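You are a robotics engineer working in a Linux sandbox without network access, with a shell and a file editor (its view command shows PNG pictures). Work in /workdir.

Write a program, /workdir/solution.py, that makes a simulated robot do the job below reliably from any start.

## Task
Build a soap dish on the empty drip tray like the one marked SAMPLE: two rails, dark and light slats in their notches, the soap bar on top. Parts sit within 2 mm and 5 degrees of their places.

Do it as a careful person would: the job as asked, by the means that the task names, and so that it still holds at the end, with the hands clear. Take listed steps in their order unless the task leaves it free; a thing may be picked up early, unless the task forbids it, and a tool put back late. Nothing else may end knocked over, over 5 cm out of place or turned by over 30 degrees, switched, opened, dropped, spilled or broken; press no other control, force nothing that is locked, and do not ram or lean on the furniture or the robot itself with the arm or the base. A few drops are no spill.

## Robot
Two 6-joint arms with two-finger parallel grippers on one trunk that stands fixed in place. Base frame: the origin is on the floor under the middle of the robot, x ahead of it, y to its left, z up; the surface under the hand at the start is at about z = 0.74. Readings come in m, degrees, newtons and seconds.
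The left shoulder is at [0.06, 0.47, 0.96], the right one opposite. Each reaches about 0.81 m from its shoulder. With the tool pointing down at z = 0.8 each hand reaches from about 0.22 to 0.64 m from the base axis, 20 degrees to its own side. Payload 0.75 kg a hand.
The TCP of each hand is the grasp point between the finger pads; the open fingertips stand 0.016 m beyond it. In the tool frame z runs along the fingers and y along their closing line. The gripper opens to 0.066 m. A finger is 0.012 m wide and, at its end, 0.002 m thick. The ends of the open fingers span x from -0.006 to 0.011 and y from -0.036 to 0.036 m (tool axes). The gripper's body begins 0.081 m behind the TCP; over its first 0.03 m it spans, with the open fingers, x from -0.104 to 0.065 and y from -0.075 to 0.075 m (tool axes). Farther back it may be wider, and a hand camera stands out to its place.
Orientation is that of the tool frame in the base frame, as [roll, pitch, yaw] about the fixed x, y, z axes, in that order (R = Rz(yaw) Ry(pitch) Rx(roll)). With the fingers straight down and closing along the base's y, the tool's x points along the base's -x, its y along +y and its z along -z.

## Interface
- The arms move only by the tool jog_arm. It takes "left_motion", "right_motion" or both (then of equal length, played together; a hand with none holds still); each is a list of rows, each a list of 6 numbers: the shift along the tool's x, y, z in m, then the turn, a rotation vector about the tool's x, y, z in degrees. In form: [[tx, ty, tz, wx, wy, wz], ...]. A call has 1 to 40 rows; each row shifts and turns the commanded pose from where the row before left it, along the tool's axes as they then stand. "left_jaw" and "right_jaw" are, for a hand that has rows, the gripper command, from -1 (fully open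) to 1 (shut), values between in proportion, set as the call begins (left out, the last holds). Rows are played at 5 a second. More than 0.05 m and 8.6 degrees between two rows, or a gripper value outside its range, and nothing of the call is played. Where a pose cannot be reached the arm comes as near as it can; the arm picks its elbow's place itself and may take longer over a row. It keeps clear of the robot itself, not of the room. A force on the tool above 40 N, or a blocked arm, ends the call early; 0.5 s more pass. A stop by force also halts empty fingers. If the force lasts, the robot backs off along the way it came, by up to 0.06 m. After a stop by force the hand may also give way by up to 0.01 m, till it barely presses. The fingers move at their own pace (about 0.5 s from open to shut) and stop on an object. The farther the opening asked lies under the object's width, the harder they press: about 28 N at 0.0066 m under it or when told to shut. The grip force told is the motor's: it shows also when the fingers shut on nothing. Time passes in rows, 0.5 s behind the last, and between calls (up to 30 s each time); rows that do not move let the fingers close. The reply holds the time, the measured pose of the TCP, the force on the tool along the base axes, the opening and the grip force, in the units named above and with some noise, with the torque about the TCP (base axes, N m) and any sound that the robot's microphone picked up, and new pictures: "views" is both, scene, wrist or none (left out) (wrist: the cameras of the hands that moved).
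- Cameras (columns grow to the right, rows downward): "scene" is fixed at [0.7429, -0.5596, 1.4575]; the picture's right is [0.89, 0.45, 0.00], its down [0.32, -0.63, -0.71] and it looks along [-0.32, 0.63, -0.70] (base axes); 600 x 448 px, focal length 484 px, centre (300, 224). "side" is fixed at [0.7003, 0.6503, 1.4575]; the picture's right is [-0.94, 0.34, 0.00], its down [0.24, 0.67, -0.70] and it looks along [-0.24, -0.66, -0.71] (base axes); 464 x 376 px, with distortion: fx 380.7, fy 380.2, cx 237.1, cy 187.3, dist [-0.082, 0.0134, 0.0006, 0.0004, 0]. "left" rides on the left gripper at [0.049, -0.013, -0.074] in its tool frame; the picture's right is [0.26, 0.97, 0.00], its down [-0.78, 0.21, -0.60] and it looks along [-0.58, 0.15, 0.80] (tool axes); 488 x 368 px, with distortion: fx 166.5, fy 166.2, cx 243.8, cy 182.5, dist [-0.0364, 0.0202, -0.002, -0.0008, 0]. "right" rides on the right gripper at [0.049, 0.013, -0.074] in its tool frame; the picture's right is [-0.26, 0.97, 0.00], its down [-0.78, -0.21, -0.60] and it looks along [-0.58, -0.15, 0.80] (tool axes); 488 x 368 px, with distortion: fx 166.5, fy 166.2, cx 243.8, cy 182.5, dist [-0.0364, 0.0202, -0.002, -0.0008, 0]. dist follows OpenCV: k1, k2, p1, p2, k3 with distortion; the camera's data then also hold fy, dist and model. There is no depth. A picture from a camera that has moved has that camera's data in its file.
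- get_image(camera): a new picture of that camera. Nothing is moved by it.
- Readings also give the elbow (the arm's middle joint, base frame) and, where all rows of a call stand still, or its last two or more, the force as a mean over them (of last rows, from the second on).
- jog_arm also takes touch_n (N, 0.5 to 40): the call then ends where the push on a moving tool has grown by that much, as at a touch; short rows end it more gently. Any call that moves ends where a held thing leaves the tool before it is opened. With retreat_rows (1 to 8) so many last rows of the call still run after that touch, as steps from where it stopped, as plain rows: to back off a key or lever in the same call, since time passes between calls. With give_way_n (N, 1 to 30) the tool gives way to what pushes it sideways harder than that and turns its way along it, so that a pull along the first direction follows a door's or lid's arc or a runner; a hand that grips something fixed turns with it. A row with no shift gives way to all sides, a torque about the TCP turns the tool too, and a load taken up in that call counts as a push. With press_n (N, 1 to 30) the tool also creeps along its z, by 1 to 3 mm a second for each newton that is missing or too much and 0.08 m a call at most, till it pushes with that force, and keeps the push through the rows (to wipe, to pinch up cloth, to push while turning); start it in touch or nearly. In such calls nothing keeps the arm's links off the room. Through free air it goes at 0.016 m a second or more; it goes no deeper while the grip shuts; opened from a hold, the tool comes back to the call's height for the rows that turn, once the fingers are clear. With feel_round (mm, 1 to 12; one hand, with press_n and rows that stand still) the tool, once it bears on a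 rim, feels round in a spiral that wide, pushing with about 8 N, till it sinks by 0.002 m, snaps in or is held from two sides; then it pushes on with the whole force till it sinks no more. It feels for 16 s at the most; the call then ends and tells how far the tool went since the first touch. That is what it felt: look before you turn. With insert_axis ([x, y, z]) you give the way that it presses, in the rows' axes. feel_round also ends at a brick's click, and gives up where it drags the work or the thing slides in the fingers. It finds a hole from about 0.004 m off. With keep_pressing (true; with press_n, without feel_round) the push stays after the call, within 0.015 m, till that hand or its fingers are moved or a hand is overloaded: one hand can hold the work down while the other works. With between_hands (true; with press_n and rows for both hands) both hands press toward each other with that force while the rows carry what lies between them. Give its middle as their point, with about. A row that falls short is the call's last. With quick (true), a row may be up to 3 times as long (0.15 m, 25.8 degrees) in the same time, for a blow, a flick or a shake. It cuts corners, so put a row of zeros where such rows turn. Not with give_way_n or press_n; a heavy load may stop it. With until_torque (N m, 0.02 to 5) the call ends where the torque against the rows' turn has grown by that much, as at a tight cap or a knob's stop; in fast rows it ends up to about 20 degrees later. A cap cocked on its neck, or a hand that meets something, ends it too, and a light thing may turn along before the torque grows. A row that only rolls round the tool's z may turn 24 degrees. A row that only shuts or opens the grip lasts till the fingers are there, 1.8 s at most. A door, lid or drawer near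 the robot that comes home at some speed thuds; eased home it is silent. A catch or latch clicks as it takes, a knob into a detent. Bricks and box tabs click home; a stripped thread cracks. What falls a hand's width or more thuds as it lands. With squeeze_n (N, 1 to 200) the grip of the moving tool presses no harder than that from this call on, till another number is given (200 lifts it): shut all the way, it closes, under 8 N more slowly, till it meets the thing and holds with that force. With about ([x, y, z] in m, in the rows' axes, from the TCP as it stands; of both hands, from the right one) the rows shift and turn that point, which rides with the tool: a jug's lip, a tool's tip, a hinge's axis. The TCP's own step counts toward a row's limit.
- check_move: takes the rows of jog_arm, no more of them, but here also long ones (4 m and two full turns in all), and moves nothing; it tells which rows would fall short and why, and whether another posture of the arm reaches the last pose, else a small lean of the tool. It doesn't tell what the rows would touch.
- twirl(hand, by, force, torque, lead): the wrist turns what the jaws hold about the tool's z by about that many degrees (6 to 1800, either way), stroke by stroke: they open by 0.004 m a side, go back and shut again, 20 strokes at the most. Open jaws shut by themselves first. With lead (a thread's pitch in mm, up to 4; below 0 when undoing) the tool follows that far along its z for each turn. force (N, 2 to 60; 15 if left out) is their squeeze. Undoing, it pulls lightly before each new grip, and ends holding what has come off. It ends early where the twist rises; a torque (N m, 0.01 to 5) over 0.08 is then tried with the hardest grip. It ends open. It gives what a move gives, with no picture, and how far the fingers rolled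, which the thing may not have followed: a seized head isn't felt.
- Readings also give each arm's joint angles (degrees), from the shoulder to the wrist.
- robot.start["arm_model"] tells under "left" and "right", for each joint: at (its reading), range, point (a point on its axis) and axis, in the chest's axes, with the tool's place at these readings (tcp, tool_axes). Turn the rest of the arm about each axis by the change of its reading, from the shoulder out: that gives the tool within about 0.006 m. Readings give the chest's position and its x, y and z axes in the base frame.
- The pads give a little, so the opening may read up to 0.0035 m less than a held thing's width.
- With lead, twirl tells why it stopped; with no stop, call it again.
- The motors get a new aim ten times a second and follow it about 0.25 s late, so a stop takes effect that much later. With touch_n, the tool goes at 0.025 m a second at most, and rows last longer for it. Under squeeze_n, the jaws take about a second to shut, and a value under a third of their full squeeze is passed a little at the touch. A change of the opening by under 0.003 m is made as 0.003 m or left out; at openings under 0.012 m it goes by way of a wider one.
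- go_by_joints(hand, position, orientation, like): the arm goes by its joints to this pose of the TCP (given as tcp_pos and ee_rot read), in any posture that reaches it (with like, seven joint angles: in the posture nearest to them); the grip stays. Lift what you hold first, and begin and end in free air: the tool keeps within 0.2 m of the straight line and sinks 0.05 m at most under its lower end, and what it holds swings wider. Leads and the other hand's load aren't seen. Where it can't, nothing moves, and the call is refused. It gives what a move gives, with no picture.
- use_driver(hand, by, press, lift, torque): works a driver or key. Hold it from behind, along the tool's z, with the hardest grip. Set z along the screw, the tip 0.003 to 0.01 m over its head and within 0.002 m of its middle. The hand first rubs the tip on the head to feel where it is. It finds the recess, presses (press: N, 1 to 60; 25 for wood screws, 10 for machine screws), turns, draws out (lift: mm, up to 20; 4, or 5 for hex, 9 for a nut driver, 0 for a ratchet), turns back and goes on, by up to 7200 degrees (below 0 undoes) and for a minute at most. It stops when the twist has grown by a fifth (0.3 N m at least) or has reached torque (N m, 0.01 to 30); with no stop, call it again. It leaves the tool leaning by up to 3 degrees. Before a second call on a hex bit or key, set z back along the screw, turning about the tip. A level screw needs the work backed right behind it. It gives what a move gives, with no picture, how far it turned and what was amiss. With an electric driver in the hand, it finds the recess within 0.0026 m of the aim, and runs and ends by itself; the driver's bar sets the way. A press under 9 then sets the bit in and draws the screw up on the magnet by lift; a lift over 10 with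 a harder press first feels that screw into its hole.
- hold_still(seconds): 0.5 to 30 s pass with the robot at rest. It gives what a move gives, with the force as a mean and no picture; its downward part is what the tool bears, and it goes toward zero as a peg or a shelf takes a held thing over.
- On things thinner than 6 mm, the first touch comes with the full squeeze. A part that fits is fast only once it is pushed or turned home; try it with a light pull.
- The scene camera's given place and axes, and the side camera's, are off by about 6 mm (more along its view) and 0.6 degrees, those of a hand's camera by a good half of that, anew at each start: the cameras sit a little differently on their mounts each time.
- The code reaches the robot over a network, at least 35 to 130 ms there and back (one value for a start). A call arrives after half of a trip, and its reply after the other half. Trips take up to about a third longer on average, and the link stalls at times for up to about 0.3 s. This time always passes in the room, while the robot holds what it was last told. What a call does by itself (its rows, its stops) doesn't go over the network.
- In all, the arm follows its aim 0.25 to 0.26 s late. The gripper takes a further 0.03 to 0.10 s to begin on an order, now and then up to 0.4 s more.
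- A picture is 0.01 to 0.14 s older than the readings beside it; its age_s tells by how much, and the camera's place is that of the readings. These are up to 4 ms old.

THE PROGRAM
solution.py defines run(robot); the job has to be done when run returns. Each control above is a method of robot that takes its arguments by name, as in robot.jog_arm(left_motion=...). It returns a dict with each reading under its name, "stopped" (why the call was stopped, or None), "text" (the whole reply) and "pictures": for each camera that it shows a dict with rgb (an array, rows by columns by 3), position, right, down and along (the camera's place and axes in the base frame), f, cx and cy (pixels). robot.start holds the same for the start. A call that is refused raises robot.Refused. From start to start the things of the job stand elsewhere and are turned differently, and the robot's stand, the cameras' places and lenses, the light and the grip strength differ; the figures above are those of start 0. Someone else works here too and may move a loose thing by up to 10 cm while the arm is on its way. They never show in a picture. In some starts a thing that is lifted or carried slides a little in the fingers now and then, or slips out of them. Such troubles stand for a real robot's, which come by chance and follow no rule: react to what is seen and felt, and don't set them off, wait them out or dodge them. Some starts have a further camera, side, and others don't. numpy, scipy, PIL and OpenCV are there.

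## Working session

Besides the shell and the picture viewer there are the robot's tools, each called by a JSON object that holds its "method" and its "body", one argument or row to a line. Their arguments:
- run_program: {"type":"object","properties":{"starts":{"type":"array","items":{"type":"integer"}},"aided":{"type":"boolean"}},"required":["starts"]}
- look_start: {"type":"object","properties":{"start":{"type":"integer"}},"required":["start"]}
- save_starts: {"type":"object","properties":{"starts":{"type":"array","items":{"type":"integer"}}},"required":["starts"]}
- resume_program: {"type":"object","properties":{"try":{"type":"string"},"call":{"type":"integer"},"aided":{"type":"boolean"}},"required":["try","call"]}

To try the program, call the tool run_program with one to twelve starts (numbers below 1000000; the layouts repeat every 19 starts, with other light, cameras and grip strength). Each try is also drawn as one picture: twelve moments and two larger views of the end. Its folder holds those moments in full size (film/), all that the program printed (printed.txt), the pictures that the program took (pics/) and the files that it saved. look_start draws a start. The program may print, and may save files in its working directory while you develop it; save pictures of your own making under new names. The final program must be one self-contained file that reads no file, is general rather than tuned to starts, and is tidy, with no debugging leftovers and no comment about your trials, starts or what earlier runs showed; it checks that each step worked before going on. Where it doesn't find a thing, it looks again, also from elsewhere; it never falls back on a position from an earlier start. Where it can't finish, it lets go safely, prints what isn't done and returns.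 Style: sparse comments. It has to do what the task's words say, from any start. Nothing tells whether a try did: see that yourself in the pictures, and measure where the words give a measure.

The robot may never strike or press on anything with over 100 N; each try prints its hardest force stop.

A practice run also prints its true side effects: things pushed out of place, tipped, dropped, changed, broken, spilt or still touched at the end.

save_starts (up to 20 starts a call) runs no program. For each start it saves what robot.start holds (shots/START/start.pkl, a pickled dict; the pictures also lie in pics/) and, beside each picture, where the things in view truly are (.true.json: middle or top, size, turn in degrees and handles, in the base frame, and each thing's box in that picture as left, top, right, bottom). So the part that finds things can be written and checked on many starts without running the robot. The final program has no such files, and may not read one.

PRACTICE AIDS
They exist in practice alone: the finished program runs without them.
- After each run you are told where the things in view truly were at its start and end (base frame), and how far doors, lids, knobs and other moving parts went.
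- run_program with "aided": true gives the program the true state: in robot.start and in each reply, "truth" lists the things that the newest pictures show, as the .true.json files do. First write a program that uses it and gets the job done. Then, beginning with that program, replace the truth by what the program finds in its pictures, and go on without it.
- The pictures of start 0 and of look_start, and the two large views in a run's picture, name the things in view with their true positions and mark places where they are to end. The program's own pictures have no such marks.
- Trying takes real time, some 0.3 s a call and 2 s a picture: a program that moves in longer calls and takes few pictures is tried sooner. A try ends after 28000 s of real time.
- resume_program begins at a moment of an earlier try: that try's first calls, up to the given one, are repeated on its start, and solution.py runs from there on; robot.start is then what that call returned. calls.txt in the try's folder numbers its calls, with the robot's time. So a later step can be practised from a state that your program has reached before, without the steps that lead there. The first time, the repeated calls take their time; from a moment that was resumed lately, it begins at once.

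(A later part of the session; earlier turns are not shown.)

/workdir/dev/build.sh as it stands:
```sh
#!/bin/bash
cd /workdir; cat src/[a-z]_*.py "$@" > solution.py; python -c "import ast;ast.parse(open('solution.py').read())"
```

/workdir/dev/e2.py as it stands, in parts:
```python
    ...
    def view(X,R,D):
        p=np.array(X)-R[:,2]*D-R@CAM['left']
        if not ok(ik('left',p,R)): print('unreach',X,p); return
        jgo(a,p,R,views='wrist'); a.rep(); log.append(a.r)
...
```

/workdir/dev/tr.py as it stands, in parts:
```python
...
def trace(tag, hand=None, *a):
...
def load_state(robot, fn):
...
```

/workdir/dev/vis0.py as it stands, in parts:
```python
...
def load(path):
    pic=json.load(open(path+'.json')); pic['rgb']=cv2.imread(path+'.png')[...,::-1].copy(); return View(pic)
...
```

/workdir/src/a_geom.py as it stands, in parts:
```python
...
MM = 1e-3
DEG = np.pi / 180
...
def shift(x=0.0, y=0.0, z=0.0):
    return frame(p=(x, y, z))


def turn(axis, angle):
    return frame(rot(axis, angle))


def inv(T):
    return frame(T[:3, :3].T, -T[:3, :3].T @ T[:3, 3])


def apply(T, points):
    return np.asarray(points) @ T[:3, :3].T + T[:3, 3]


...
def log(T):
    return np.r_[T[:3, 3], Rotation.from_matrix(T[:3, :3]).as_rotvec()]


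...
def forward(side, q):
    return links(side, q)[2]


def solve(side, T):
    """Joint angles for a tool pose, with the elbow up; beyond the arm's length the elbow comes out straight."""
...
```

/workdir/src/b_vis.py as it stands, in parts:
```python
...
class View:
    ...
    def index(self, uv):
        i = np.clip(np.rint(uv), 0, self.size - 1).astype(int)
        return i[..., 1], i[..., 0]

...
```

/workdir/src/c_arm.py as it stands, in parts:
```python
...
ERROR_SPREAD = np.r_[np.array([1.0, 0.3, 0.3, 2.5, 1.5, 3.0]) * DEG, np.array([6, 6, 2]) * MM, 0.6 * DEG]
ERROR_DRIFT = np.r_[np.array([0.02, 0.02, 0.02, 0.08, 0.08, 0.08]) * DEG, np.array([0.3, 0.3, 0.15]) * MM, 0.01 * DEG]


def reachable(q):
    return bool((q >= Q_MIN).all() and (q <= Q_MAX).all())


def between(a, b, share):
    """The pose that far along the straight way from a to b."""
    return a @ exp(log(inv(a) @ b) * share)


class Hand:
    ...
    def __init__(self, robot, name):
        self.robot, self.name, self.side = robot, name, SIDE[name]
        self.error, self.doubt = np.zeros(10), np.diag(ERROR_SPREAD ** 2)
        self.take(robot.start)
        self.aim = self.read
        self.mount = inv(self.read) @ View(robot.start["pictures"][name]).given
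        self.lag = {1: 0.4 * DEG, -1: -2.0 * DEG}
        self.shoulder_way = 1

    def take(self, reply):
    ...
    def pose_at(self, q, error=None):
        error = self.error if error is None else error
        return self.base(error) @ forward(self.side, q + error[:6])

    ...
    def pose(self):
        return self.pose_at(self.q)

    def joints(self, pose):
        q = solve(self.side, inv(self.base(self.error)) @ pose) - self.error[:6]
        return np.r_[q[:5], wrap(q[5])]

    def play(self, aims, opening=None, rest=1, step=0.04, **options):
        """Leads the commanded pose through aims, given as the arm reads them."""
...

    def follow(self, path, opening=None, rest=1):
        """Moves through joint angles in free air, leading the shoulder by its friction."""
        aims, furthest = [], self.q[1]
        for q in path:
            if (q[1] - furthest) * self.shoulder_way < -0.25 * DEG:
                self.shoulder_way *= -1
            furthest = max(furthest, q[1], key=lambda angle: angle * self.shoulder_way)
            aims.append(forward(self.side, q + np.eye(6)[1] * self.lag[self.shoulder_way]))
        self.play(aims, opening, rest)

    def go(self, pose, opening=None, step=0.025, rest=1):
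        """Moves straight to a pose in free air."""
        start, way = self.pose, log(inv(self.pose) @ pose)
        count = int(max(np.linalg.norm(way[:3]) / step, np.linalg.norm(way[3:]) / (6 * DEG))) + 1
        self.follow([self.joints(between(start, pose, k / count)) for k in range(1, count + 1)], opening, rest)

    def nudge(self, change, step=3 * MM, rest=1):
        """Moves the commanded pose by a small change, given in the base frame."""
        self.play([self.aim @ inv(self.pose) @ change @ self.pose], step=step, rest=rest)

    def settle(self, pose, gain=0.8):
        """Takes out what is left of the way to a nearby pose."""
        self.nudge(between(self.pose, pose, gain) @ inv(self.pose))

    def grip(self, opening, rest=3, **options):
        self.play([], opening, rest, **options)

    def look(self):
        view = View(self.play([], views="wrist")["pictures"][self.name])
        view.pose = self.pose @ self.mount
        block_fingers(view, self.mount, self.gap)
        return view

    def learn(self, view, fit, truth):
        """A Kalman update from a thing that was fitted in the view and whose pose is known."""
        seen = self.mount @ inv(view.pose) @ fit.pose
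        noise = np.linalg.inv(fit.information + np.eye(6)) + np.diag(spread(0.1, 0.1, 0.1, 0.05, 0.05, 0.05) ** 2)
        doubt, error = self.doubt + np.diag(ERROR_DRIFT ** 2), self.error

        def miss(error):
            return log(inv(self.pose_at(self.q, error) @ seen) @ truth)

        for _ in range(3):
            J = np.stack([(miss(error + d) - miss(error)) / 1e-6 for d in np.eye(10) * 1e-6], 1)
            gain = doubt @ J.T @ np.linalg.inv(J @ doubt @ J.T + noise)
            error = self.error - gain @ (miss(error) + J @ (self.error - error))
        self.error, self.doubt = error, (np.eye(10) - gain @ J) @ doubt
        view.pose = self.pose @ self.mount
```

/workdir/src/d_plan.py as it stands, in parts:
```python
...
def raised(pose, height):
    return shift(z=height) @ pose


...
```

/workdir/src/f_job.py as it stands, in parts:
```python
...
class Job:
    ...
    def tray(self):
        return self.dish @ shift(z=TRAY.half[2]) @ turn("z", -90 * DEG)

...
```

```bash
cd /workdir && cat dev/tr.py dev/x1.py dev/x2.py dev/vw.py dev/common.py && cat runs/011_start0/printed.txt
```

```text
import pickle, time
np.set_printoptions(precision=1, suppress=True, linewidth=170)
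U = np.array([1e3] * 3 + [1 / DEG] * 3)
COUNT = [0]
def snap(tag, view, items):
    COUNT[0] += 1
    d = dict(tag=tag, rgb=view.rgb, f=view.f, c=view.c, k=view.k, pose=view.pose, given=view.given, blocked=np.packbits(view.blocked),
             items=[({RAIL: 'RAIL', SLAT: 'SLAT', SOAP: 'SOAP', TRAY: 'TRAY'}[s], T) for s, T in items])
    pickle.dump(d, open('v%03d.pkl' % COUNT[0], 'wb'))
    return 'v%03d' % COUNT[0]
def trace(tag, hand=None, *a):
    if tag == 'tray':
        view, fit = a
        print(' tray', hand.name, 'agree %.2f' % fit.agree, 'err', hand.error[:6] / DEG, hand.error[6:9] / MM, round(hand.error[9] / DEG, 2), snap(tag, view, [(TRAY, JOB[0].tray)]))
    elif tag in ('part', 'held'):
        view, fit, part = a
        print(' ' + tag, part.kind, 'agree %.2f' % fit.agree, 'change', log(inv(part.pose) @ fit.pose) * U, 'z %.1f' % ((fit.pose[2, 3] - TABLE) / MM), 'tip in part', apply(inv(fit.pose) @ hand.pose, TIP) / MM,
              snap(tag, view, [(part.shape, fit.pose)]))
    elif tag in ('down', 'shut'):
        print(' ' + tag, 'miss', (hand.pose[:3, 3] - a[0][:3, 3]) / MM, 'F', hand.force, 'gap %.1f' % (hand.gap / MM))
    else:
        print(tag, getattr(hand, 'name', hand), *a)
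JOB = []
def from_truth(job, truth):
    JOB.append(job)
    for t in truth:
        n = t['name']; T = frame(rot('z', t['yaw'] * DEG), t['centre'])
        if n == 'drip tray': job.dish = on_table(*t['centre'][:2], (t['yaw'] + 90) * DEG)
        elif 'rail' in n: job.parts.append(Part('rail', RAIL, T))
        elif 'slat' in n: job.parts.append(Part(n.split()[0], SLAT, T))
        elif 'soap bar' in n: job.parts.append(Part('soap', SOAP, T))
        else: job.clutter.append(Box(np.array(t['size']) / 2, T))
def save_state(job, fn='state.pkl'):
    pickle.dump(dict(dish=job.dish, parts=[(p.kind, p.pose, p.seat) for p in job.parts], clutter=[tuple(c) for c in job.clutter], hands=[{k: v for k, v in h.__dict__.items() if k != 'robot'} for h in job.hands]), open(fn, 'wb'))
def load_state(robot, fn):
    d = pickle.load(open(fn, 'rb')); job = Job.__new__(Job); JOB.append(job); job.robot = robot
    job.dish = d['dish']; job.clutter = [Box(*c) for c in d['clutter']]; job.parts = []
    for p in d['parts']:
        job.parts.append(Part(p[0], {'rail': RAIL, 'soap': SOAP}.get(p[0], SLAT), p[1])); job.parts[-1].seat = p[2] if len(p) > 2 else None
    job.hands = []
    for h in d['hands']:
        H = Hand.__new__(Hand); H.__dict__.update(h); H.robot = robot; job.hands.append(H)
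    job.calibrated = set(job.hands)
    return job


def run(robot):
    job = Job(robot); from_truth(job, robot.start['truth'])
    left, right = job.hands
    job.park(right)
    job.calibrate(left)
    part = min((p for p in job.parts if p.kind == 'rail'), key=lambda p: p.pose[0, 3])
    job.pick(left, part, 38 * DEG)
    seat = job.dish @ shift(RAIL_OFFSET, 0, FLOOR + 10 * MM) @ turn('z', -90 * DEG)
    goal = raised(seat, 30 * MM) @ turn('x', 10 * DEG)
    job.travel(left, goal @ inv(part.pose) @ left.pose, load=part)
    job.see_held(left, part, True)
    print('rel', log(inv(goal) @ part.pose) * U)
    pickle.dump(dict(dish=job.dish, parts=[(p.kind, p.pose) for p in job.parts], clutter=[tuple(c) for c in job.clutter], hands=[{k: v for k, v in h.__dict__.items() if k != 'robot'} for h in job.hands]), open('state.pkl', 'wb'))


def run(robot):
    job = load_state(robot, '/workdir/runs/010_start0/state.pkl'); hand = job.hands[0]
    part = max(job.parts, key=lambda p: p.pose[2, 3])
    seat = job.dish @ shift(RAIL_OFFSET, 0, FLOOR + 10 * MM) @ turn('z', -90 * DEG)
    far, near = np.array([64, -5, -10]) * MM, np.array([-64, -5, -10]) * MM
    held = [inv(hand.pose) @ part.pose]
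    def show(tag, look=True):
        part.pose = hand.pose @ held[0]
        if look: job.see_held(hand, part, True); held[0] = inv(hand.pose) @ part.pose
        rel = inv(seat) @ part.pose
        print(tag, 'far', (apply(rel, far) - far) / MM, 'near', (apply(rel, near) - near) / MM, 'rot', log(rel)[3:] / DEG, 'F', hand.force, 'gap', hand.gap / MM)
    def at(x, y, z, roll=10, pitch=7):
        return seat @ shift(*(far + np.array([x, y, z]) * MM)) @ turn('y', pitch * DEG) @ turn('x', roll * DEG) @ shift(*-far)
    def slide(x, y, z, **k): hand.nudge(seat @ shift(x * MM, y * MM, z * MM) @ inv(seat), **k)
    hand.go(at(-5, 2, 20) @ inv(held[0]), step=0.008); show('hover')
    hand.settle(at(-5, 2, 15) @ inv(held[0]), 1); show('15', False)
    hand.settle(at(-5, 2, 11) @ inv(held[0]), 1); show('11')
    hand.settle(at(-5, 2, 5.5) @ inv(held[0]), 1); show('touch')
    slide(0, -5, -2.5, step=1.5 * MM); show('wall')
    slide(0, 0, -4, step=1.5 * MM); show('down')
    slide(6.5, 2.5, 0, step=1.5 * MM); show('fwd')
    for k in range(5):
        slide(0, 0, -3.5, step=1.5 * MM); show('zip')
    hand.grip(18 * MM); show('open')
    hand.go(raised(hand.pose, 30 * MM), step=0.01)
    part.pose = seat; v = hand.look(); job.see_tray(hand, v); job.see_part(hand, part, spread(2, 2, 3, 4, 3, 2)); print(log(inv(seat) @ part.pose) * U)
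    part.seat = seat; save_state(job)
# usage: vw.py run_dir n n n ... [-s scale] [-c cols] [-b x0,y0,x1,y1] [-r raw]
exec(open('/workdir/dev/common.py').read())
import argparse
def loadview(fn):
    d=pickle.load(open(fn,'rb'))
    v=View(dict(right=[1,0,0],down=[0,1,0],along=[0,0,1],position=[0,0,0],rgb=d['rgb'],f=d['f'][0],fy=d['f'][1],cx=d['c'][0],cy=d['c'][1],dist=d['k']))
    v.pose=d['pose']; v.given=d['given']; v.blocked=np.unpackbits(d['blocked'])[:v.blocked.size].reshape(v.blocked.shape).copy()
    return v,[(globals()[s],T) for s,T in d['items']],d
if __name__=='__main__' and 'vw.py' in sys.argv[0]:
    ap=argparse.ArgumentParser(); ap.add_argument('run'); ap.add_argument('n',nargs='+',type=int); ap.add_argument('-s',type=int,default=1); ap.add_argument('-c',type=int,default=3); ap.add_argument('-b'); ap.add_argument('-r',action='store_true')
    a=ap.parse_args(); ims=[]
    for n in a.n:
        v,items,d=loadview(f'{a.run}/v{n:03d}.pkl'); im=draw(v,[] if a.r else items,a.s,a.b and list(map(int,a.b.split(',')))).copy()
        cv2.putText(im,f'{n} {d["tag"]}',(4,14),0,.5,(255,255,255)); ims.append(im)
    montage(ims,min(a.c,len(ims)))
import sys,pickle,json,time,glob,os
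for f in sorted(glob.glob('/workdir/src/[a-z]_*.py')): exec(compile(open(f).read(),f,'exec'))
np.set_printoptions(precision=2,suppress=True,linewidth=170)
U=np.array([1e3]*3+[1/DEG]*3)
def draw(v,items,sc=2,box=None,mask=False):
    im=(255*(v.rgb[...,::-1]/255.)**0.8).astype(np.uint8)
    if mask: im[...,0]=np.where(v.blocked>0,np.minimum(im[...,0].astype(int)+70,255),im[...,0])
    im=cv2.resize(im,None,fx=sc,fy=sc,interpolation=cv2.INTER_CUBIC).copy()
    for i,(sh,T) in enumerate(items):
        P,_=visible(v,sh,T,[x for k,x in enumerate(items) if k!=i],2)
        for u in v.project(apply(T,P)): cv2.circle(im,tuple(((u+.5)*sc-.5).round().astype(int)),0 if sc<3 else 1,[(0,0,255),(0,255,255),(255,0,255),(0,255,0)][i%4],-1)
    return im if box is None else im[box[1]*sc:box[3]*sc,box[0]*sc:box[2]*sc]
def montage(ims,cols,fn='/workdir/dev/z.png'):
    H=max(i.shape[0] for i in ims);W=max(i.shape[1] for i in ims); rows=(len(ims)+cols-1)//cols
    M=np.zeros((rows*H,cols*W,3),np.uint8)
    for k,i in enumerate(ims): M[k//cols*H:k//cols*H+i.shape[0],k%cols*W:k%cols*W+i.shape[1]]=i
    cv2.imwrite(fn,M)
def readpose(r,h): return frame(Rotation.from_euler('xyz',r[h+'_ee_rot'],degrees=True).as_matrix(),r[h+'_tcp_pos'])
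 tray left agree 0.84 err [-1.1 -0.3 -0.1  3.3  1.2  2. ] [ 1.8 -0.9  0.4] 0.37 v001
 held rail agree 0.88 change [ 0.1 -0.  -0.   0.5 -0.2 -0.1] z 51.4 tip in part [-52.8   0.3   5.5] v002
hover far [-5.4  4.4 26.9] near [-4.6  5.2 40.6] rot [10.6  6.1 -0.9] F [-7.2  4.1 -2.1] gap 9.1
15 far [-3.5  6.4 28. ] near [-2.6  5.6 43. ] rot [10.7  6.8 -0.3] F [ 8.7 -4.9  1.1] gap 9.1
 tray left agree 0.82 err [-1.1 -0.3 -0.1  3.4  1.3  1.8] [ 1.  -0.2  0.4] 0.38 v003
 held rail agree 0.97 change [ 0.1 -0.3 -0.1 -1.7  0.   0.2] z 43.6 tip in part [-52.9   0.5   5.6] v004
11 far [-5.7  3.  18.4] near [-4.7  1.9 33.7] rot [ 8.7  6.9 -0. ] F [-15.8   8.8   1.7] gap 9.1
 tray left agree 0.89 err [-1.1 -0.3 -0.1  3.4  1.4  1.9] [1.8 0.1 0.5] 0.38 v005
 held rail agree 0.97 change [-0.   0.1  0.1  0.5  0.  -0.3] z 33.8 tip in part [-52.9   0.2   5.5] v006
touch far [-5.3  3.6  8.5] near [-4.4  5.  23.8] rot [10.5  6.8 -1.3] F [-1.   0.3  2.8] gap 9.1
 tray left agree 0.77 err [-1.1 -0.4 -0.2  3.7  1.3  1.9] [2.2 0.1 0.5] 0.38 v007
 held rail agree 0.99 change [ 0.1  1.4  4.  -0.2 -3.5  1.1] z 24.8 tip in part [-52.8  -0.2   4.7] v008
wall far [-5.7  1.7  3.5] near [-5.5  0.7 10.6] rot [9.9 3.2 0.2] F [16.7 -8.2  1. ] gap 9.1
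 tray left agree 0.82 err [-1.1 -0.3 -0.2  3.7  1.4  1.9] [ 2.4 -0.1  0.5] 0.37 v009
 held rail agree 0.99 change [-0.1 -0.1  0.  -0.1  0.1 -0. ] z 24.9 tip in part [-52.7  -0.1   4.6] v010
down far [-5.2  1.8  3.9] near [-5.   0.6 10.5] rot [9.9 3.  0.3] F [14.4 -7.1  3. ] gap 9.1
 tray left agree 0.86 err [-1.1 -0.3 -0.2  3.8  1.6  1.9] [ 4.  -0.1  0.5] 0.38 v011
 held rail agree 0.98 change [ 0.2 -0.3 -0.2  0.7 -0.2 -0.4] z 28.3 tip in part [-52.9  -0.1   4.9] v012
fwd far [0.7 2.6 7.1] near [ 0.8  3.4 13.9] rot [10.8  3.  -0.7] F [-16.7  10.    2.9] gap 9.1
 tray left agree 0.87 err [-1.1 -0.3 -0.2  3.9  1.6  2. ] [3.9 0.6 0.4] 0.39 v013
 held rail agree 0.89 change [ 0.1 -0.4  0.3 -1.  -0.4 -0.3] z 27.6 tip in part [-53.   -0.1   5. ] v014
zip far [-0.2  2.   7. ] near [-0.1  3.2 12.7] rot [ 9.7  2.5 -0.8] F [-15.4  10.1   4. ] gap 9.1
 tray left agree 0.88 err [-1.1 -0.3 -0.2  4.   1.5  2.1] [3.3 0.6 0.4] 0.39 v015
 held rail agree 0.96 change [ 0.1  0.2  0.8  0.7 -0.9  0.4] z 23.0 tip in part [-53.    0.1   5. ] v016
zip far [0.3 2.3 3.5] near [0.3 2.6 7.2] rot [10.   1.6 -0.3] F [-14.6   8.8   4. ] gap 9.1
 tray left agree 0.92 err [-1.1 -0.2 -0.2  4.   1.5  2.1] [2.3 0.6 0.4] 0.38 v017
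 held rail agree 1.00 change [-0.   0.1  1.4 -0.6 -1.1  0.1] z 20.9 tip in part [-52.9   0.    4.6] v018
zip far [0.7 1.7 2.7] near [0.7 2.1 3.8] rot [ 9.3  0.5 -0.2] F [-20.1  12.4   5.3] gap 9.1
 tray left agree 0.91 err [-1.1 -0.2 -0.2  4.   1.5  2.2] [2.  0.6 0.5] 0.38 v019
 held rail agree 1.00 change [ 0.1  0.1  0.7  0.6 -0.7  0. ] z 19.7 tip in part [-53.   -0.    4.6] v020
zip far [1.3 1.7 2.2] near [1.3 2.2 1.8] rot [ 9.8 -0.2 -0.2] F [-0.9  2.7  5.8] gap 9.1
 tray left agree 0.88 err [-1.1 -0.2 -0.2  3.9  1.4  2.3] [1.7 0.5 0.5] 0.38 v021
 held rail agree 0.99 change [ 0.1  0.1  0.4 -0.3 -0.6  0.2] z 19.0 tip in part [-53.    0.    4.7] v022
zip far [1.3 1.8 2.2] near [1.3 2.1 0.4] rot [ 9.4 -0.8 -0.1] F [-24.4  16.   10.6] gap 9.1
 tray left agree 0.85 err [-1.1 -0.2 -0.1  3.9  1.6  2.3] [3.2 0.3 0.4] 0.39 v023
 held rail agree 0.71 change [-0.9 -0.2 -0.1 -0.8  0.2 -0.1] z 18.2 tip in part [-52.1   0.1   4.7] v024
open far [0.8 3.7 1. ] near [0.8 4.2 0. ] rot [ 8.9 -0.5 -0.2] F [-12.5   8.7   6.1] gap 18.2
 tray left agree 0.75 err [-1.2 -0.2 -0.1  3.8  1.6  2.3] [3.1 0.8 0.2] 0.39 v025
 part rail agree 0.91 change [-0.5  0.5  0.9 -2.9 -0.  -0.2] z 17.9 tip in part [-52.4  -1.8  32. ] v026
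[-0.5  0.5  0.9 -2.9 -0.  -0.2]
```

```bash
cd /workdir && python dev/vw.py runs/011_start0 6 8 12 22 24 26 -s 2 -c 2 -b 100,0,400,230 && ls runs/011_start0 && cat runs/011_start0/calls.txt | tail -40
```

```text
calls.txt
film
film.png
pics
printed.txt
solution.py
state.pkl
v001.pkl
v002.pkl
v003.pkl
v004.pkl
v005.pkl
v006.pkl
v007.pkl
v008.pkl
v009.pkl
v010.pkl
v011.pkl
v012.pkl
v013.pkl
v014.pkl
v015.pkl
v016.pkl
v017.pkl
v018.pkl
v019.pkl
v020.pkl
v021.pkl
v022.pkl
v023.pkl
v024.pkl
v025.pkl
v026.pkl
10 34.6 s jog_arm
11 35.5 s jog_arm
12 37.2 s jog_arm
13 38.0 s jog_arm
14 39.4 s jog_arm
15 40.8 s jog_arm
16 42.1 s jog_arm
17 43.5 s jog_arm
18 45.0 s jog_arm
19 45.8 s jog_arm
20 49.3 s jog_arm
21 50.1 s jog_arm
22 51.4 s jog_arm
23 52.4 s jog_arm
24 54.2 s jog_arm
25 56.2 s jog_arm
26 57.0 s jog_arm
27 59.1 s jog_arm
28 60.0 s jog_arm
29 61.8 s jog_arm
30 62.6 s jog_arm
31 64.2 s jog_arm
32 65.0 s jog_arm
33 67.1 s jog_arm
34 67.9 s jog_arm
35 69.6 s jog_arm
36 70.4 s jog_arm
37 72.0 s jog_arm
38 72.8 s jog_arm
39 74.5 s jog_arm
40 75.3 s jog_arm
41 76.9 s jog_arm
42 77.7 s jog_arm
43 79.4 s jog_arm
44 80.2 s jog_arm
45 82.0 s jog_arm
46 82.8 s jog_arm
47 84.6 s jog_arm
48 85.4 s jog_arm
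49 86.4 s jog_arm
```

View /workdir/dev/z.png

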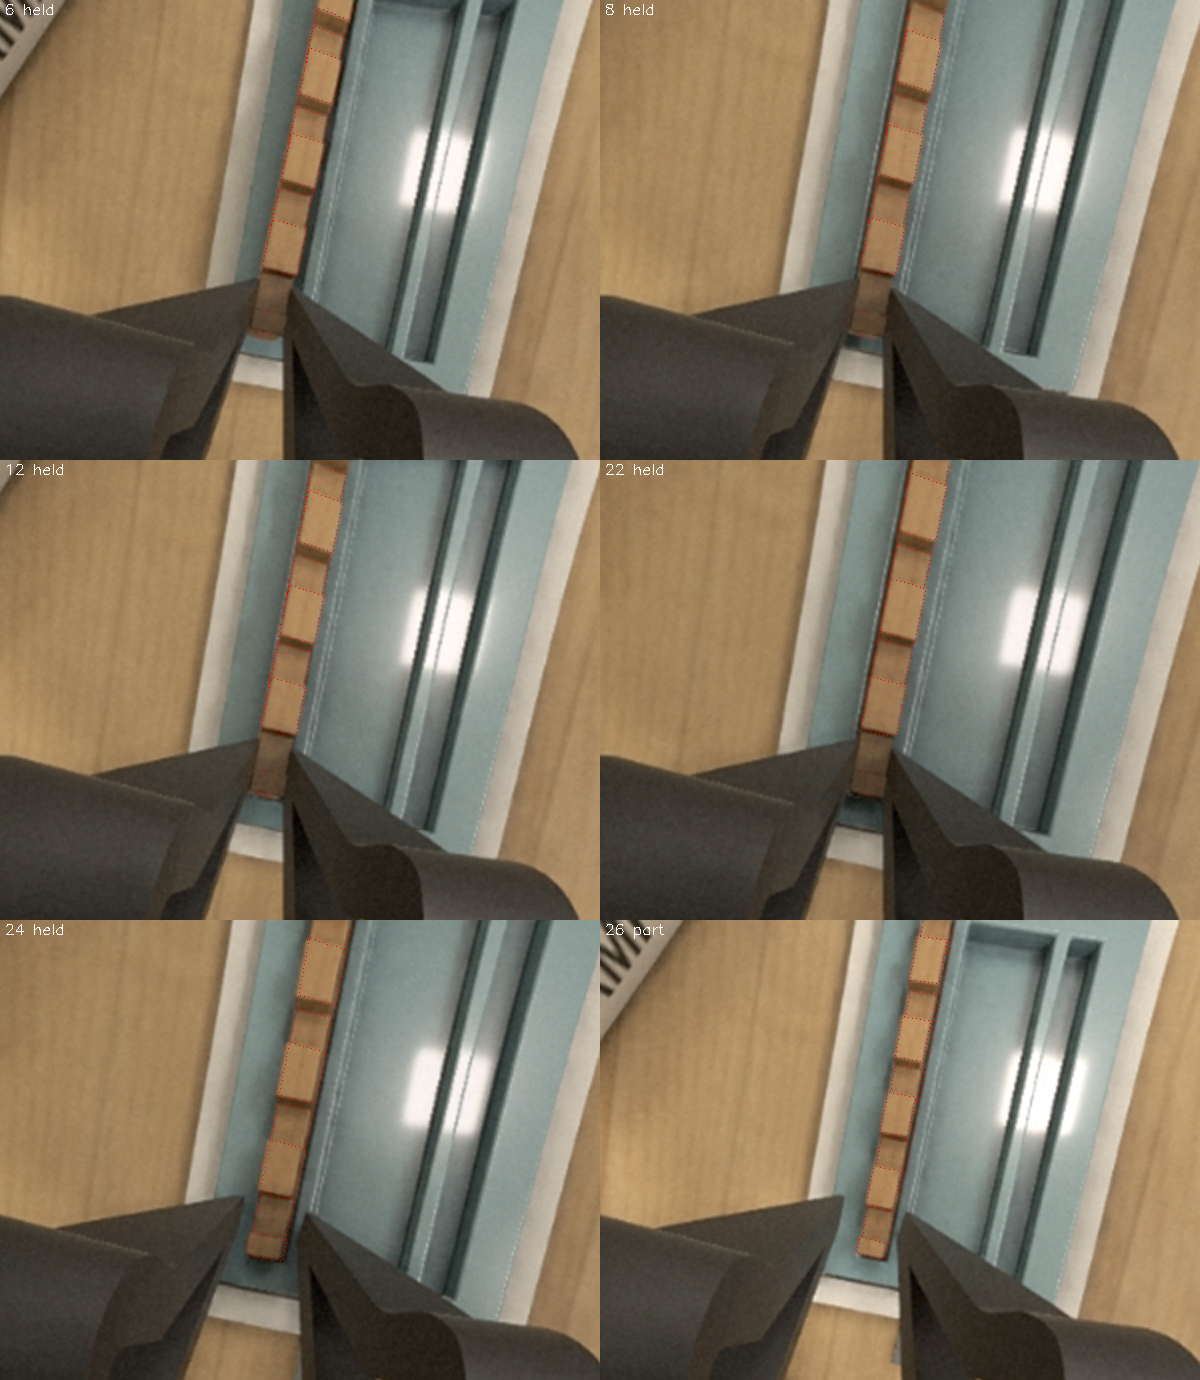

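```bash
cd /workdir && tail -3 runs/011_start0/calls.txt && cat > dev/x3.py <<'EOF'


def run(robot):
    job = load_state(robot, '/workdir/runs/011_start0/state.pkl'); hand = job.hands[0]
    rng = np.random.default_rng(0)
    base = raised(hand.pose, 20 * MM)
    hand.go(base)
    lag = {1: np.array([.2, .3, .3, .2, .2, .2]) * DEG, -1: np.array([-.2, -2.0, -.5, -.2, -.2, -.2]) * DEG}
    L = []
    for k in range(160):
        goal = shift(*(rng.uniform(-4, 4, 3) * MM)) @ base
        q0 = hand.q.copy(); qs = hand.joints(goal); c0 = solve(hand.side, hand.aim)
        way = np.sign(qs - q0)
        l = np.where(way > 0, lag[1], lag[-1])
        n = 1 if k < 80 else 3
        hand.play([forward(hand.side, q0 + l + (qs - q0) * i / n) for i in range(n + 1)], rest=1)
        q1 = hand.q.copy(); F = hand.force; miss = (hand.pose[:3, 3] - goal[:3, 3]) / MM
        L.append(dict(q0=q0, qs=qs, c0=c0, c=qs + l, q1=q1, F=F, miss=miss, n=n))
        for j in range(6):
            if (q1[j] - q0[j]) * way[j] > 0.06 * DEG: lag[way[j]][j] += 0.25 * (qs[j] + l[j] - q1[j] - lag[way[j]][j])
            elif abs(qs[j] - q0[j]) > 0.1 * DEG: lag[way[j]][j] += 0.25 * (qs[j] - q1[j])
    print(lag[1] / DEG, lag[-1] / DEG)
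    pickle.dump(L, open('L.pkl', 'wb'))
EOF
dev/build.sh dev/tr.py dev/x3.py
```

```text
47 84.6 s jog_arm
48 85.4 s jog_arm
49 86.4 s jog_arm
```

{"method": "resume_program", "body": {
  "try": "011_start0",
  "call": 49
}}

```text
start 0: the program ran to its end; ended at 316 s after 161 calls; force stops 0; side effects: none; picture: runs/012_start0/film.png
truly, at the start (base frame, m): notched rail middle [0.331, 0.098, 0.75], turned -72.0 degrees; notched rail middle [0.608, -0.191, 0.75], turned -53.0 degrees; dark slat middle [0.439, -0.175, 0.749], turned -52.0 degrees; light slat middle [0.7, 0.274, 0.749], turned -101.0 degrees; dark slat middle [0.425, 0.038, 0.749], turned -49.0 degrees; light slat middle [0.687, 0.174, 0.749], turned 15.0 degrees; dark slat middle [0.526, 0.232, 0.749], turned -30.0 degrees; spearmint soap bar middle [0.388, 0.244, 0.752], turned 6.0 degrees; rosemary scent bottle middle [0.448, -0.305, 0.788], turned -87.0 degrees; spearmint scent bottle middle [0.538, -0.285, 0.788], turned -86.0 degrees; drip tray middle [0.588, 0.03, 0.748], turned -90.0 degrees; eucalyptus scent bottle middle [0.633, -0.315, 0.788], turned -96.0 degrees
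truly, at the end (base frame, m): notched rail middle [0.616, 0.029, 0.758], turned -90.0 degrees; notched rail middle [0.608, -0.191, 0.75], turned -53.0 degrees; dark slat middle [0.439, -0.175, 0.749], turned -52.0 degrees; light slat middle [0.7, 0.274, 0.749], turned -101.0 degrees; dark slat middle [0.425, 0.038, 0.749], turned -49.0 degrees; light slat middle [0.687, 0.174, 0.749], turned 15.0 degrees; dark slat middle [0.526, 0.232, 0.749], turned -30.0 degrees; spearmint soap bar middle [0.388, 0.244, 0.752], turned 6.0 degrees; drip tray middle [0.588, 0.03, 0.748], turned -90.0 degrees; sample soap dish middle [0.791, -0.044, 0.786], turned -121.0 degrees; rosemary scent bottle middle [0.448, -0.305, 0.788], turned -87.0 degrees; spearmint scent bottle middle [0.538, -0.285, 0.788], turned -86.0 degrees; eucalyptus scent bottle middle [0.633, -0.315, 0.788], turned -96.0 degrees
[ 0.2  0.4  0.6 -0.1 -0.3  0.1] [-0.1 -2.4 -0.4 -0.4 -0.6 -0.1]
```

```bash
cd /workdir && cat > dev/an12.py <<'EOF'
exec(open('/workdir/dev/common.py').read())
L=pickle.load(open('runs/012_start0/L.pkl','rb'))
A={k:np.array([l[k] for l in L]) for k in L[0]}
for sl in (slice(20,80),slice(80,160)):
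    print('miss mean',A['miss'][sl].mean(0),'std',A['miss'][sl].std(0))
    for j in range(6):
        d=(A['qs']-A['q0'])[sl,j]/DEG; lag=(A['c']-A['q1'])[sl,j]/DEG; e=(A['q1']-A['qs'])[sl,j]/DEG
        print(j,'want std %.2f'%d.std(),' + lag %.2f %.2f   - lag %.2f %.2f  err %.3f'%(lag[d>0].mean(),lag[d>0].std(),lag[d<0].mean(),lag[d<0].std(),e.std()))
for k in range(80,110): print((A['qs']-A['q0'])[k]/DEG,(A['q1']-A['q0'])[k]/DEG,A['miss'][k])
EOF
python dev/an12.py
```

```text
miss mean [-0.03 -0.03  0.09] std [0.89 0.82 1.56]
0 want std 0.27  + lag 0.20 0.08   - lag -0.08 0.07  err 0.080
1 want std 1.52  + lag -0.11 0.32   - lag -2.90 0.30  err 0.349
2 want std 3.13  + lag 1.44 0.64   - lag 0.56 0.72  err 0.758
3 want std 0.46  + lag 0.04 0.19   - lag -0.28 0.15  err 0.190
4 want std 1.55  + lag -0.55 0.42   - lag -0.91 0.35  err 0.434
5 want std 0.92  + lag -0.10 0.23   - lag -0.46 0.31  err 0.293
miss mean [-0.1   0.02  0.07] std [0.81 0.85 1.36]
0 want std 0.30  + lag 0.22 0.08   - lag -0.04 0.08  err 0.085
1 want std 1.29  + lag 0.15 0.33   - lag -2.48 0.28  err 0.276
2 want std 2.45  + lag 0.76 0.61   - lag -0.02 0.68  err 0.609
3 want std 0.38  + lag -0.11 0.18   - lag -0.35 0.20  err 0.203
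4 want std 1.18  + lag -0.30 0.42   - lag -0.63 0.35  err 0.400
5 want std 0.72  + lag 0.11 0.27   - lag -0.19 0.24  err 0.252
[-0.07 -3.06  6.42  0.71 -3.13 -1.6 ] [-0.14 -3.    6.06  0.55 -2.53 -1.68] [-0.11  0.97  0.82]
[ 0.07  1.09 -1.61 -0.07  0.15  0.51] [ 0.07  1.4  -2.42 -0.3   0.82  0.56] [0.23 0.03 0.6 ]
[-0.13  0.37  0.28  0.32 -0.75 -0.26] [-0.18  0.31  0.95  0.56 -0.95 -0.56] [-1.49  0.9  -3.04]
[ 0.35  1.29 -3.52 -0.77  1.51  1.45] [ 0.41  1.79 -4.42 -1.05  2.05  1.64] [ 0.12 -0.43 -0.92]
[-0.39 -0.75  1.15  0.39 -0.4  -0.53] [-0.45 -0.87  1.34  0.56 -0.66 -0.47] [0.7  0.19 0.66]
[ 0.2  -1.47  3.61  0.37 -1.77 -1.07] [ 0.3  -1.63  3.67  0.29 -1.68 -0.79] [-0.73 -0.77  1.21]
[-0.14  0.67 -2.19 -0.34  1.38  0.53] [-0.04  0.87 -2.81 -0.46  1.61  1.05] [ 0.37 -1.4   1.31]
[ 0.03 -0.96  3.03  0.52 -1.77 -1.25] [ 0.1  -0.78  2.52  0.64 -1.6  -1.15] [ 0.29 -1.6   1.23]
[ 0.18  0.3  -0.93 -0.47  0.58  0.66] [ 0.06  0.32 -0.75 -0.13  0.36  0.27] [ 0.44  0.45 -0.8 ]
[ 0.21 -0.37  1.35 -0.04 -0.88 -0.13] [ 0.13 -0.99  2.34 -0.07 -1.49 -0.46] [0.35 1.53 1.4 ]
[-0.45  1.66 -3.29 -0.14  1.97  0.44] [-0.46  1.15 -2.13 -0.15  1.    0.17] [ 0.27  0.91 -0.57]
[ 0.04 -0.07 -1.31 -0.19  1.6   0.69] [ 0.02 -0.27 -0.65 -0.06  1.11  0.37] [-0.23  0.51 -1.24]
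[ 0.25  1.28 -2.81 -0.48  1.35  1.09] [ 0.32  1.28 -3.01 -0.57  1.43  1.23] [ 0.01 -0.75  1.04]
[-0.17  0.41 -0.28  0.11  0.02 -0.22] [-0.12  0.51 -0.87 -0.01  0.48  0.03] [ 0.02 -0.79  2.08]
[-0.02 -0.31  0.85  0.12 -0.52 -0.22] [-0.26 -0.1   0.01  0.36 -0.08 -0.29] [2.21 0.85 2.86]
[ 0.44 -0.53  1.62 -0.19 -0.95  0.03] [ 0.33 -0.61  2.16 -0.08 -1.31  0.19] [ 0.16  1.36 -1.96]
[ 0.3   0.23 -0.24 -0.06 -0.11 -0.19] [ 0.21 -0.02  0.87  0.06 -0.67 -0.53] [-0.98  1.84 -3.57]
[ 0.01 -1.79  2.9   0.44 -1.16 -0.78] [ 0.06 -1.74  2.99  0.38 -0.94 -0.65] [-1.42  0.09 -1.54]
[-0.25  0.94 -1.61 -0.01  0.33 -0.06] [-0.2   0.85 -1.39  0.08 -0.1  -0.53] [ 0.4  -0.77  0.18]
[-0.3   1.05 -3.22 -0.54  2.37  1.28] [-0.3   1.02 -3.3  -0.39  2.22  0.9 ] [ 0.64 -0.72  1.24]
[ 0.08  0.54  0.28 -0.   -0.52  0.1 ] [ 0.14  0.33  0.27 -0.29 -0.37  0.26] [-0.12 -0.04  1.94]
[ 0.01 -0.81  0.83  0.21 -0.    0.02] [ 0.03 -0.67  0.61  0.18  0.06  0.08] [ 0.15 -0.25 -0.41]
[-0.12 -1.15  1.96  0.26 -0.67 -0.55] [-0.14 -0.98  1.76  0.31 -0.38 -0.55] [-0.58  0.12 -1.02]
[ 0.53  0.64 -0.49 -0.2  -0.64  0.45] [ 0.56  0.39  0.   -0.07 -1.11  0.24] [ 0.04 -0.34  0.3 ]
[-0.36  0.91 -2.14 -0.27  1.49  0.37] [-0.25  0.46 -1.19 -0.16  0.69  0.28] [-0.48 -0.76  0.14]
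[-0.08 -1.59  3.6   0.57 -1.46 -1.21] [-0.09 -1.7   3.94  0.46 -1.54 -1.03] [-0.52  0.81 -0.88]
[-0.11 -0.08 -0.38  0.08  0.35 -0.16] [ 0.   -0.13 -0.88  0.04  0.59 -0.07] [ 0.4  -1.74  3.38]
[-0.24  1.09 -0.86 -0.01  0.09 -0.07] [-0.18  0.43  0.44  0.29 -0.51 -0.43] [-1.85 -0.06  0.35]
[ 0.26  2.11 -4.32 -0.83  1.87  1.52] [ 0.24  2.74 -5.61 -0.81  2.54  1.6 ] [ 0.91 -0.89  0.23]
[ 0.   -0.85  1.48 -0.02 -0.64 -0.08] [ 0.18 -0.47  0.55 -0.35 -0.04  0.15] [-0.45 -1.69  0.52]
```

```bash
cd /workdir
python - <<'EOF'
import re
s=open('/workdir/src/c_arm.py').read()
a=s.index('    def follow(self'); b=s.index('    def grip(self')
s=s[:a]+'''    def follow(self, path, opening=None, rest=1):
        """Moves through joint angles, each joint led by its friction in the way that it goes."""
        way, furthest, aims = np.where(path[0] > self.q, 1, -1), self.q, []
        for q in [self.q, *path]:
            way = np.where((q - furthest) * way < -REVERSAL, -way, way)
            furthest = np.maximum(furthest * way, q * way) * way
            aims.append(forward(self.side, q + self.lag(q, way)))
        self.play(aims, opening, rest)
        trace("lag", self, path, way, aims)
        return way

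    def lag(self, q, way):
        return SAG + FRICTION * way + self.trim[(way + 1) // 2, range(6)]

    def go(self, *poses, opening=None, step=4 * MM, rest=1):
        """Moves straight from pose to pose; one that lies inside a thing presses on it."""
        path = []
        for start, pose in zip((self.pose, *poses), poses):
            way = log(inv(start) @ pose)
            count = int(max(np.linalg.norm(way[:3]) / step, np.linalg.norm(way[3:]) / (5 * DEG))) + 1
            path += [self.joints(between(start, pose, k / count)) for k in range(1, count + 1)]
        return self.follow(path, opening, rest)

    def settle(self, pose, within=None, tries=5, step=4 * MM):
        """Goes to a pose in free air, again till it is within these distances along the tool's level axes."""
        for _ in range(tries):
            way = self.go(pose, step=step)
            miss = self.joints(pose) - self.q
            self.trim += np.clip(miss, -DEG, DEG) * np.where([way < 0, way > 0], 0.35, 0.1)
            level = turn("z", np.arctan2(-pose[0, 1], pose[1, 1]))
            if within is None or (abs(apply(inv(level), self.pose[:3, 3] - pose[:3, 3])) < np.array(within) * MM).all():
                break

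    def relax(self):
        """Takes the push out of the arm, so that it stays put when the fingers open."""
        up = np.ones(6, int)
        self.play([forward(self.side, self.q + (self.lag(self.q, up) + self.lag(self.q, -up)) / 2)])

'''+s[b:]
s=s.replace('''        self.lag = {1: 0.4 * DEG, -1: -2.0 * DEG}
        self.shoulder_way = 1
''','''        self.trim = np.zeros((2, 6))
''')
s=s.replace('''

def reachable(q):''','''
# How far each joint's command has to lead it: against gravity, and against friction in the way that it goes.
SAG = np.array([0.0, -1.1, 0.35, 0.0, -0.45, 0.0]) * DEG
FRICTION = np.array([0.13, 1.3, 0.38, 0.12, 0.16, 0.15]) * DEG
REVERSAL = np.array([0.02, 0.08, 0.15, 0.05, 0.1, 0.1]) * DEG


def reachable(q):''',1).replace('0.01 * DEG]\n\n# How','0.01 * DEG]\n# How')
a=s.index('    def learn(self')
s=s[:a]+'''    def learn(self, view, fit, truth, slack):
        """A Kalman update from a thing that was fitted in the view and whose pose is known but for the slack."""
        seen = self.mount @ inv(view.pose) @ fit.pose
        noise = 2 * np.linalg.inv(fit.information + np.eye(6)) + np.diag(slack ** 2)
        doubt, error = self.doubt + np.diag(ERROR_DRIFT ** 2), self.error

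        def miss(error):
            return log(inv(self.pose_at(self.q, error) @ seen) @ truth)

        for _ in range(3):
            J = np.stack([(miss(error + d) - miss(error)) / 1e-6 for d in np.eye(10) * 1e-6], 1)
            gain = doubt @ J.T @ np.linalg.inv(J @ doubt @ J.T + noise)
            error = self.error - gain @ (miss(error) + J @ (self.error - error))
        self.error, self.doubt = error, (np.eye(10) - gain @ J) @ doubt
        view.pose = self.pose @ self.mount
        return self.pose @ seen
'''
open('/workdir/src/c_arm.py','w').write(s)
EOF
cat dev/show.py; python dev/show.py | head -60; python - <<'EOF'
import pickle
d=pickle.load(open('/workdir/shots/0/start.pkl','rb')); print(d.keys())
EOF
```

```text
import pickle, json, numpy as np, cv2
for s in range(19):
    d=pickle.load(open(f'shots/{s}/start.pkl','rb'))
    P=d['pictures']
    th={}
    for c in ['scene','side','left','right']:
        try: t=json.load(open(f'shots/{s}/pics/000_{c}.true.json'))
        except: continue
        for x in t['things']:
            th[(x['name'],tuple(x['centre']))]=x
    print('---',s,list(P), P['scene']['position'], P['scene']['rgb'].shape, P['scene']['f'], P['left']['rgb'].shape, P['left']['f'], d['chest position'], d['left_tcp_pos'], d['right_tcp_pos'])
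    for k,x in sorted(th.items()):
        print('   ',x['name'],x['centre'],x['size'],x['yaw'],x['tilt'], {a:b for a,b in x.items() if a not in('name','centre','size','yaw','tilt','box','foot_top_z')} or '')
--- 0 ['scene', 'right', 'left', 'side'] [ 0.7429 -0.5596  1.4575] (448, 600, 3) 483.8 (368, 488, 3) 166.5 [-0.0002, -0.0, 0.96] [0.309, 0.1734, 1.0701] [0.3436, -0.0864, 1.0284]
    dark slat [0.425, 0.038, 0.749] [0.088, 0.011, 0.018] -49.0 0 
    dark slat [0.439, -0.175, 0.749] [0.088, 0.011, 0.018] -52.0 0 
    dark slat [0.526, 0.232, 0.749] [0.088, 0.011, 0.018] -30.0 0 
    drip tray [0.588, 0.03, 0.748] [0.148, 0.096, 0.016] -90.0 0 
    eucalyptus scent bottle [0.633, -0.315, 0.788] [0.04, 0.04, 0.096] -96.0 0 
    light slat [0.687, 0.174, 0.749] [0.088, 0.011, 0.018] 15.0 0 
    light slat [0.7, 0.274, 0.749] [0.088, 0.011, 0.018] -101.0 0 
    notched rail [0.331, 0.098, 0.75] [0.128, 0.01, 0.02] -72.0 0 
    notched rail [0.608, -0.191, 0.75] [0.128, 0.01, 0.02] -53.0 0 
    rosemary scent bottle [0.448, -0.305, 0.788] [0.04, 0.04, 0.096] -87.0 0 
    spearmint scent bottle [0.538, -0.285, 0.788] [0.04, 0.04, 0.096] -86.0 0 
    spearmint soap bar [0.388, 0.244, 0.752] [0.078, 0.054, 0.024] 6.0 0 
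--- 1 ['scene', 'right', 'left', 'side'] [ 0.7181 -0.4785  1.5999] (448, 600, 3) 502.6 (368, 488, 3) 166.5 [0.0001, 0.0001, 0.9599] [0.3941, 0.2601, 1.0562] [0.3246, -0.1403, 1.0037]
    dark slat [0.351, 0.218, 0.749] [0.088, 0.011, 0.018] -147.0 0 
    dark slat [0.368, -0.198, 0.749] [0.088, 0.011, 0.018] -75.0 0 
    dark slat [0.588, 0.162, 0.749] [0.088, 0.011, 0.018] -107.0 0 
    drip tray [0.588, -0.02, 0.748] [0.148, 0.096, 0.016] -90.0 0 
    eucalyptus scent bottle [0.633, -0.365, 0.788] [0.04, 0.04, 0.096] -96.0 0 
    light slat [0.443, 0.03, 0.749] [0.088, 0.011, 0.018] -122.0 0 
    light slat [0.459, 0.203, 0.749] [0.088, 0.011, 0.018] 128.0 0 
    notched rail [0.319, 0.049, 0.75] [0.128, 0.01, 0.02] 111.0 0 
    notched rail [0.595, -0.181, 0.75] [0.128, 0.01, 0.02] -172.0 0 
    rosemary scent bottle [0.448, -0.355, 0.788] [0.04, 0.04, 0.096] -87.0 0 
    spearmint scent bottle [0.538, -0.335, 0.788] [0.04, 0.04, 0.096] -86.0 0 
    spearmint soap bar [0.416, -0.097, 0.752] [0.078, 0.054, 0.024] 15.0 0 
--- 2 ['scene', 'right', 'left', 'side'] [0.7275 0.6548 1.4243] (448, 600, 3) 505.2 (368, 488, 3) 166.5 [-0.0, -0.0002, 0.9598] [0.3089, 0.1738, 1.066] [0.3333, -0.1187, 0.9792]
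    dark slat [0.349, 0.036, 0.749] [0.088, 0.011, 0.018] -80.0 0 
    dark slat [0.379, 0.148, 0.749] [0.088, 0.011, 0.018] -60.0 0 
    dark slat [0.404, 0.25, 0.749] [0.088, 0.011, 0.018] -25.0 0 
    drip tray [0.588, -0.02, 0.748] [0.148, 0.096, 0.016] -90.0 0 
    eucalyptus scent bottle [0.633, -0.365, 0.788] [0.04, 0.04, 0.096] -96.0 0 
    light slat [0.651, 0.166, 0.749] [0.088, 0.011, 0.018] -115.0 0 
    light slat [0.732, 0.199, 0.749] [0.088, 0.011, 0.018] -61.0 0 
    notched rail [0.323, -0.141, 0.75] [0.128, 0.01, 0.02] -171.0 0 
    notched rail [0.412, -0.275, 0.75] [0.128, 0.01, 0.02] 36.0 0 
    rosemary scent bottle [0.448, -0.355, 0.788] [0.04, 0.04, 0.096] -87.0 0 
    spearmint scent bottle [0.538, -0.335, 0.788] [0.04, 0.04, 0.096] -86.0 0 
    spearmint soap bar [0.475, 0.142, 0.752] [0.078, 0.054, 0.024] -13.0 0 
--- 3 ['scene', 'right', 'left', 'side'] [ 0.4883 -0.5675  1.5096] (448, 600, 3) 517.8 (368, 488, 3) 166.5 [0.0001, 0.0001, 0.9598] [0.3851, 0.1632, 0.9813] [0.271, -0.1021, 1.0746]
    dark slat [0.304, 0.009, 0.749] [0.088, 0.011, 0.018] -39.0 0 
    dark slat [0.329, 0.183, 0.749] [0.088, 0.011, 0.018] 93.0 0 
    dark slat [0.431, 0.083, 0.749] [0.088, 0.011, 0.018] -111.0 0 
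    drip tray [0.588, 0.03, 0.748] [0.148, 0.096, 0.016] -90.0 0 
    light slat [0.579, -0.199, 0.749] [0.088, 0.011, 0.018] -52.0 0 
    light slat [0.694, 0.216, 0.749] [0.088, 0.011, 0.018] -126.0 0 
    notched rail [0.369, -0.101, 0.75] [0.128, 0.01, 0.02] -96.0 0 
    notched rail [0.456, -0.133, 0.75] [0.128, 0.01, 0.02] -57.0 0 
    rosemary scent bottle [0.448, -0.305, 0.788] [0.04, 0.04, 0.096] -87.0 0 
    spearmint scent bottle [0.538, -0.285, 0.788] [0.04, 0.04, 0.096] -86.0 0 
    spearmint soap bar [0.555, 0.251, 0.752] [0.078, 0.054, 0.024] 152.0 0 
--- 4 ['scene', 'right', 'left', 'side'] [0.7277 0.5001 1.5671] (448, 600, 3) 522.6 (368, 488, 3) 166.5 [0.0, -0.0001, 0.96] [0.2766, 0.0875, 1.0572] [0.3694, -0.1962, 1.0274]
    dark slat [0.314, -0.117, 0.749] [0.088, 0.011, 0.018] 66.0 0 
    dark slat [0.351, 0.228, 0.749] [0.088, 0.011, 0.018] 45.0 0 
    dark slat [0.355, 0.06, 0.749] [0.088, 0.011, 0.018] -10.0 0 
    drip tray [0.588, -0.02, 0.748] [0.148, 0.096, 0.016] -90.0 0 
    eucalyptus scent bottle [0.633, -0.365, 0.788] [0.04, 0.04, 0.096] -96.0 0 
    light slat [0.428, 0.159, 0.749] [0.088, 0.011, 0.018] -88.0 0 
    light slat [0.517, 0.216, 0.749] [0.088, 0.011, 0.018] 20.0 0 
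    notched rail [0.49, -0.002, 0.75] [0.128, 0.01, 0.02] 92.0 0 
dict_keys(['stopped', 'text', 't', 'left_tcp_pos', 'left_ee_rot', 'left_ft_force', 'left_ft_torque', 'left_finger_gap', 'left_grip_force', 'left_joint angles', 'left_elbow', 'right_tcp_pos', 'right_ee_rot', 'right_ft_force', 'right_ft_torque', 'right_finger_gap', 'right_grip_force', 'right_joint angles', 'right_elbow', 'chest position', 'chest axes', 'pictures', 'arm_model'])Traceback (most recent call last):
  File "/workdir/dev/show.py", line 13, in <module>
    print('   ',x['name'],x['centre'],x['size'],x['yaw'],x['tilt'], {a:b for a,b in x.items() if a not in('name','centre','size','yaw','tilt','box','foot_top_z')} or '')
    ~~~~~^^^^^^^^^^^^^^^^^^^^^^^^^^^^^^^^^^^^^^^^^^^^^^^^^^^^^^^^^^^^^^^^^^^^^^^^^^^^^^^^^^^^^^^^^^^^^^^^^^^^^^^^^^^^^^^^^^^^^^^^^^^^^^^^^^^^^^^^^^^^^^^^^^^^^^^^^^^^^^^^
BrokenPipeError: [Errno 32] Broken pipe
```

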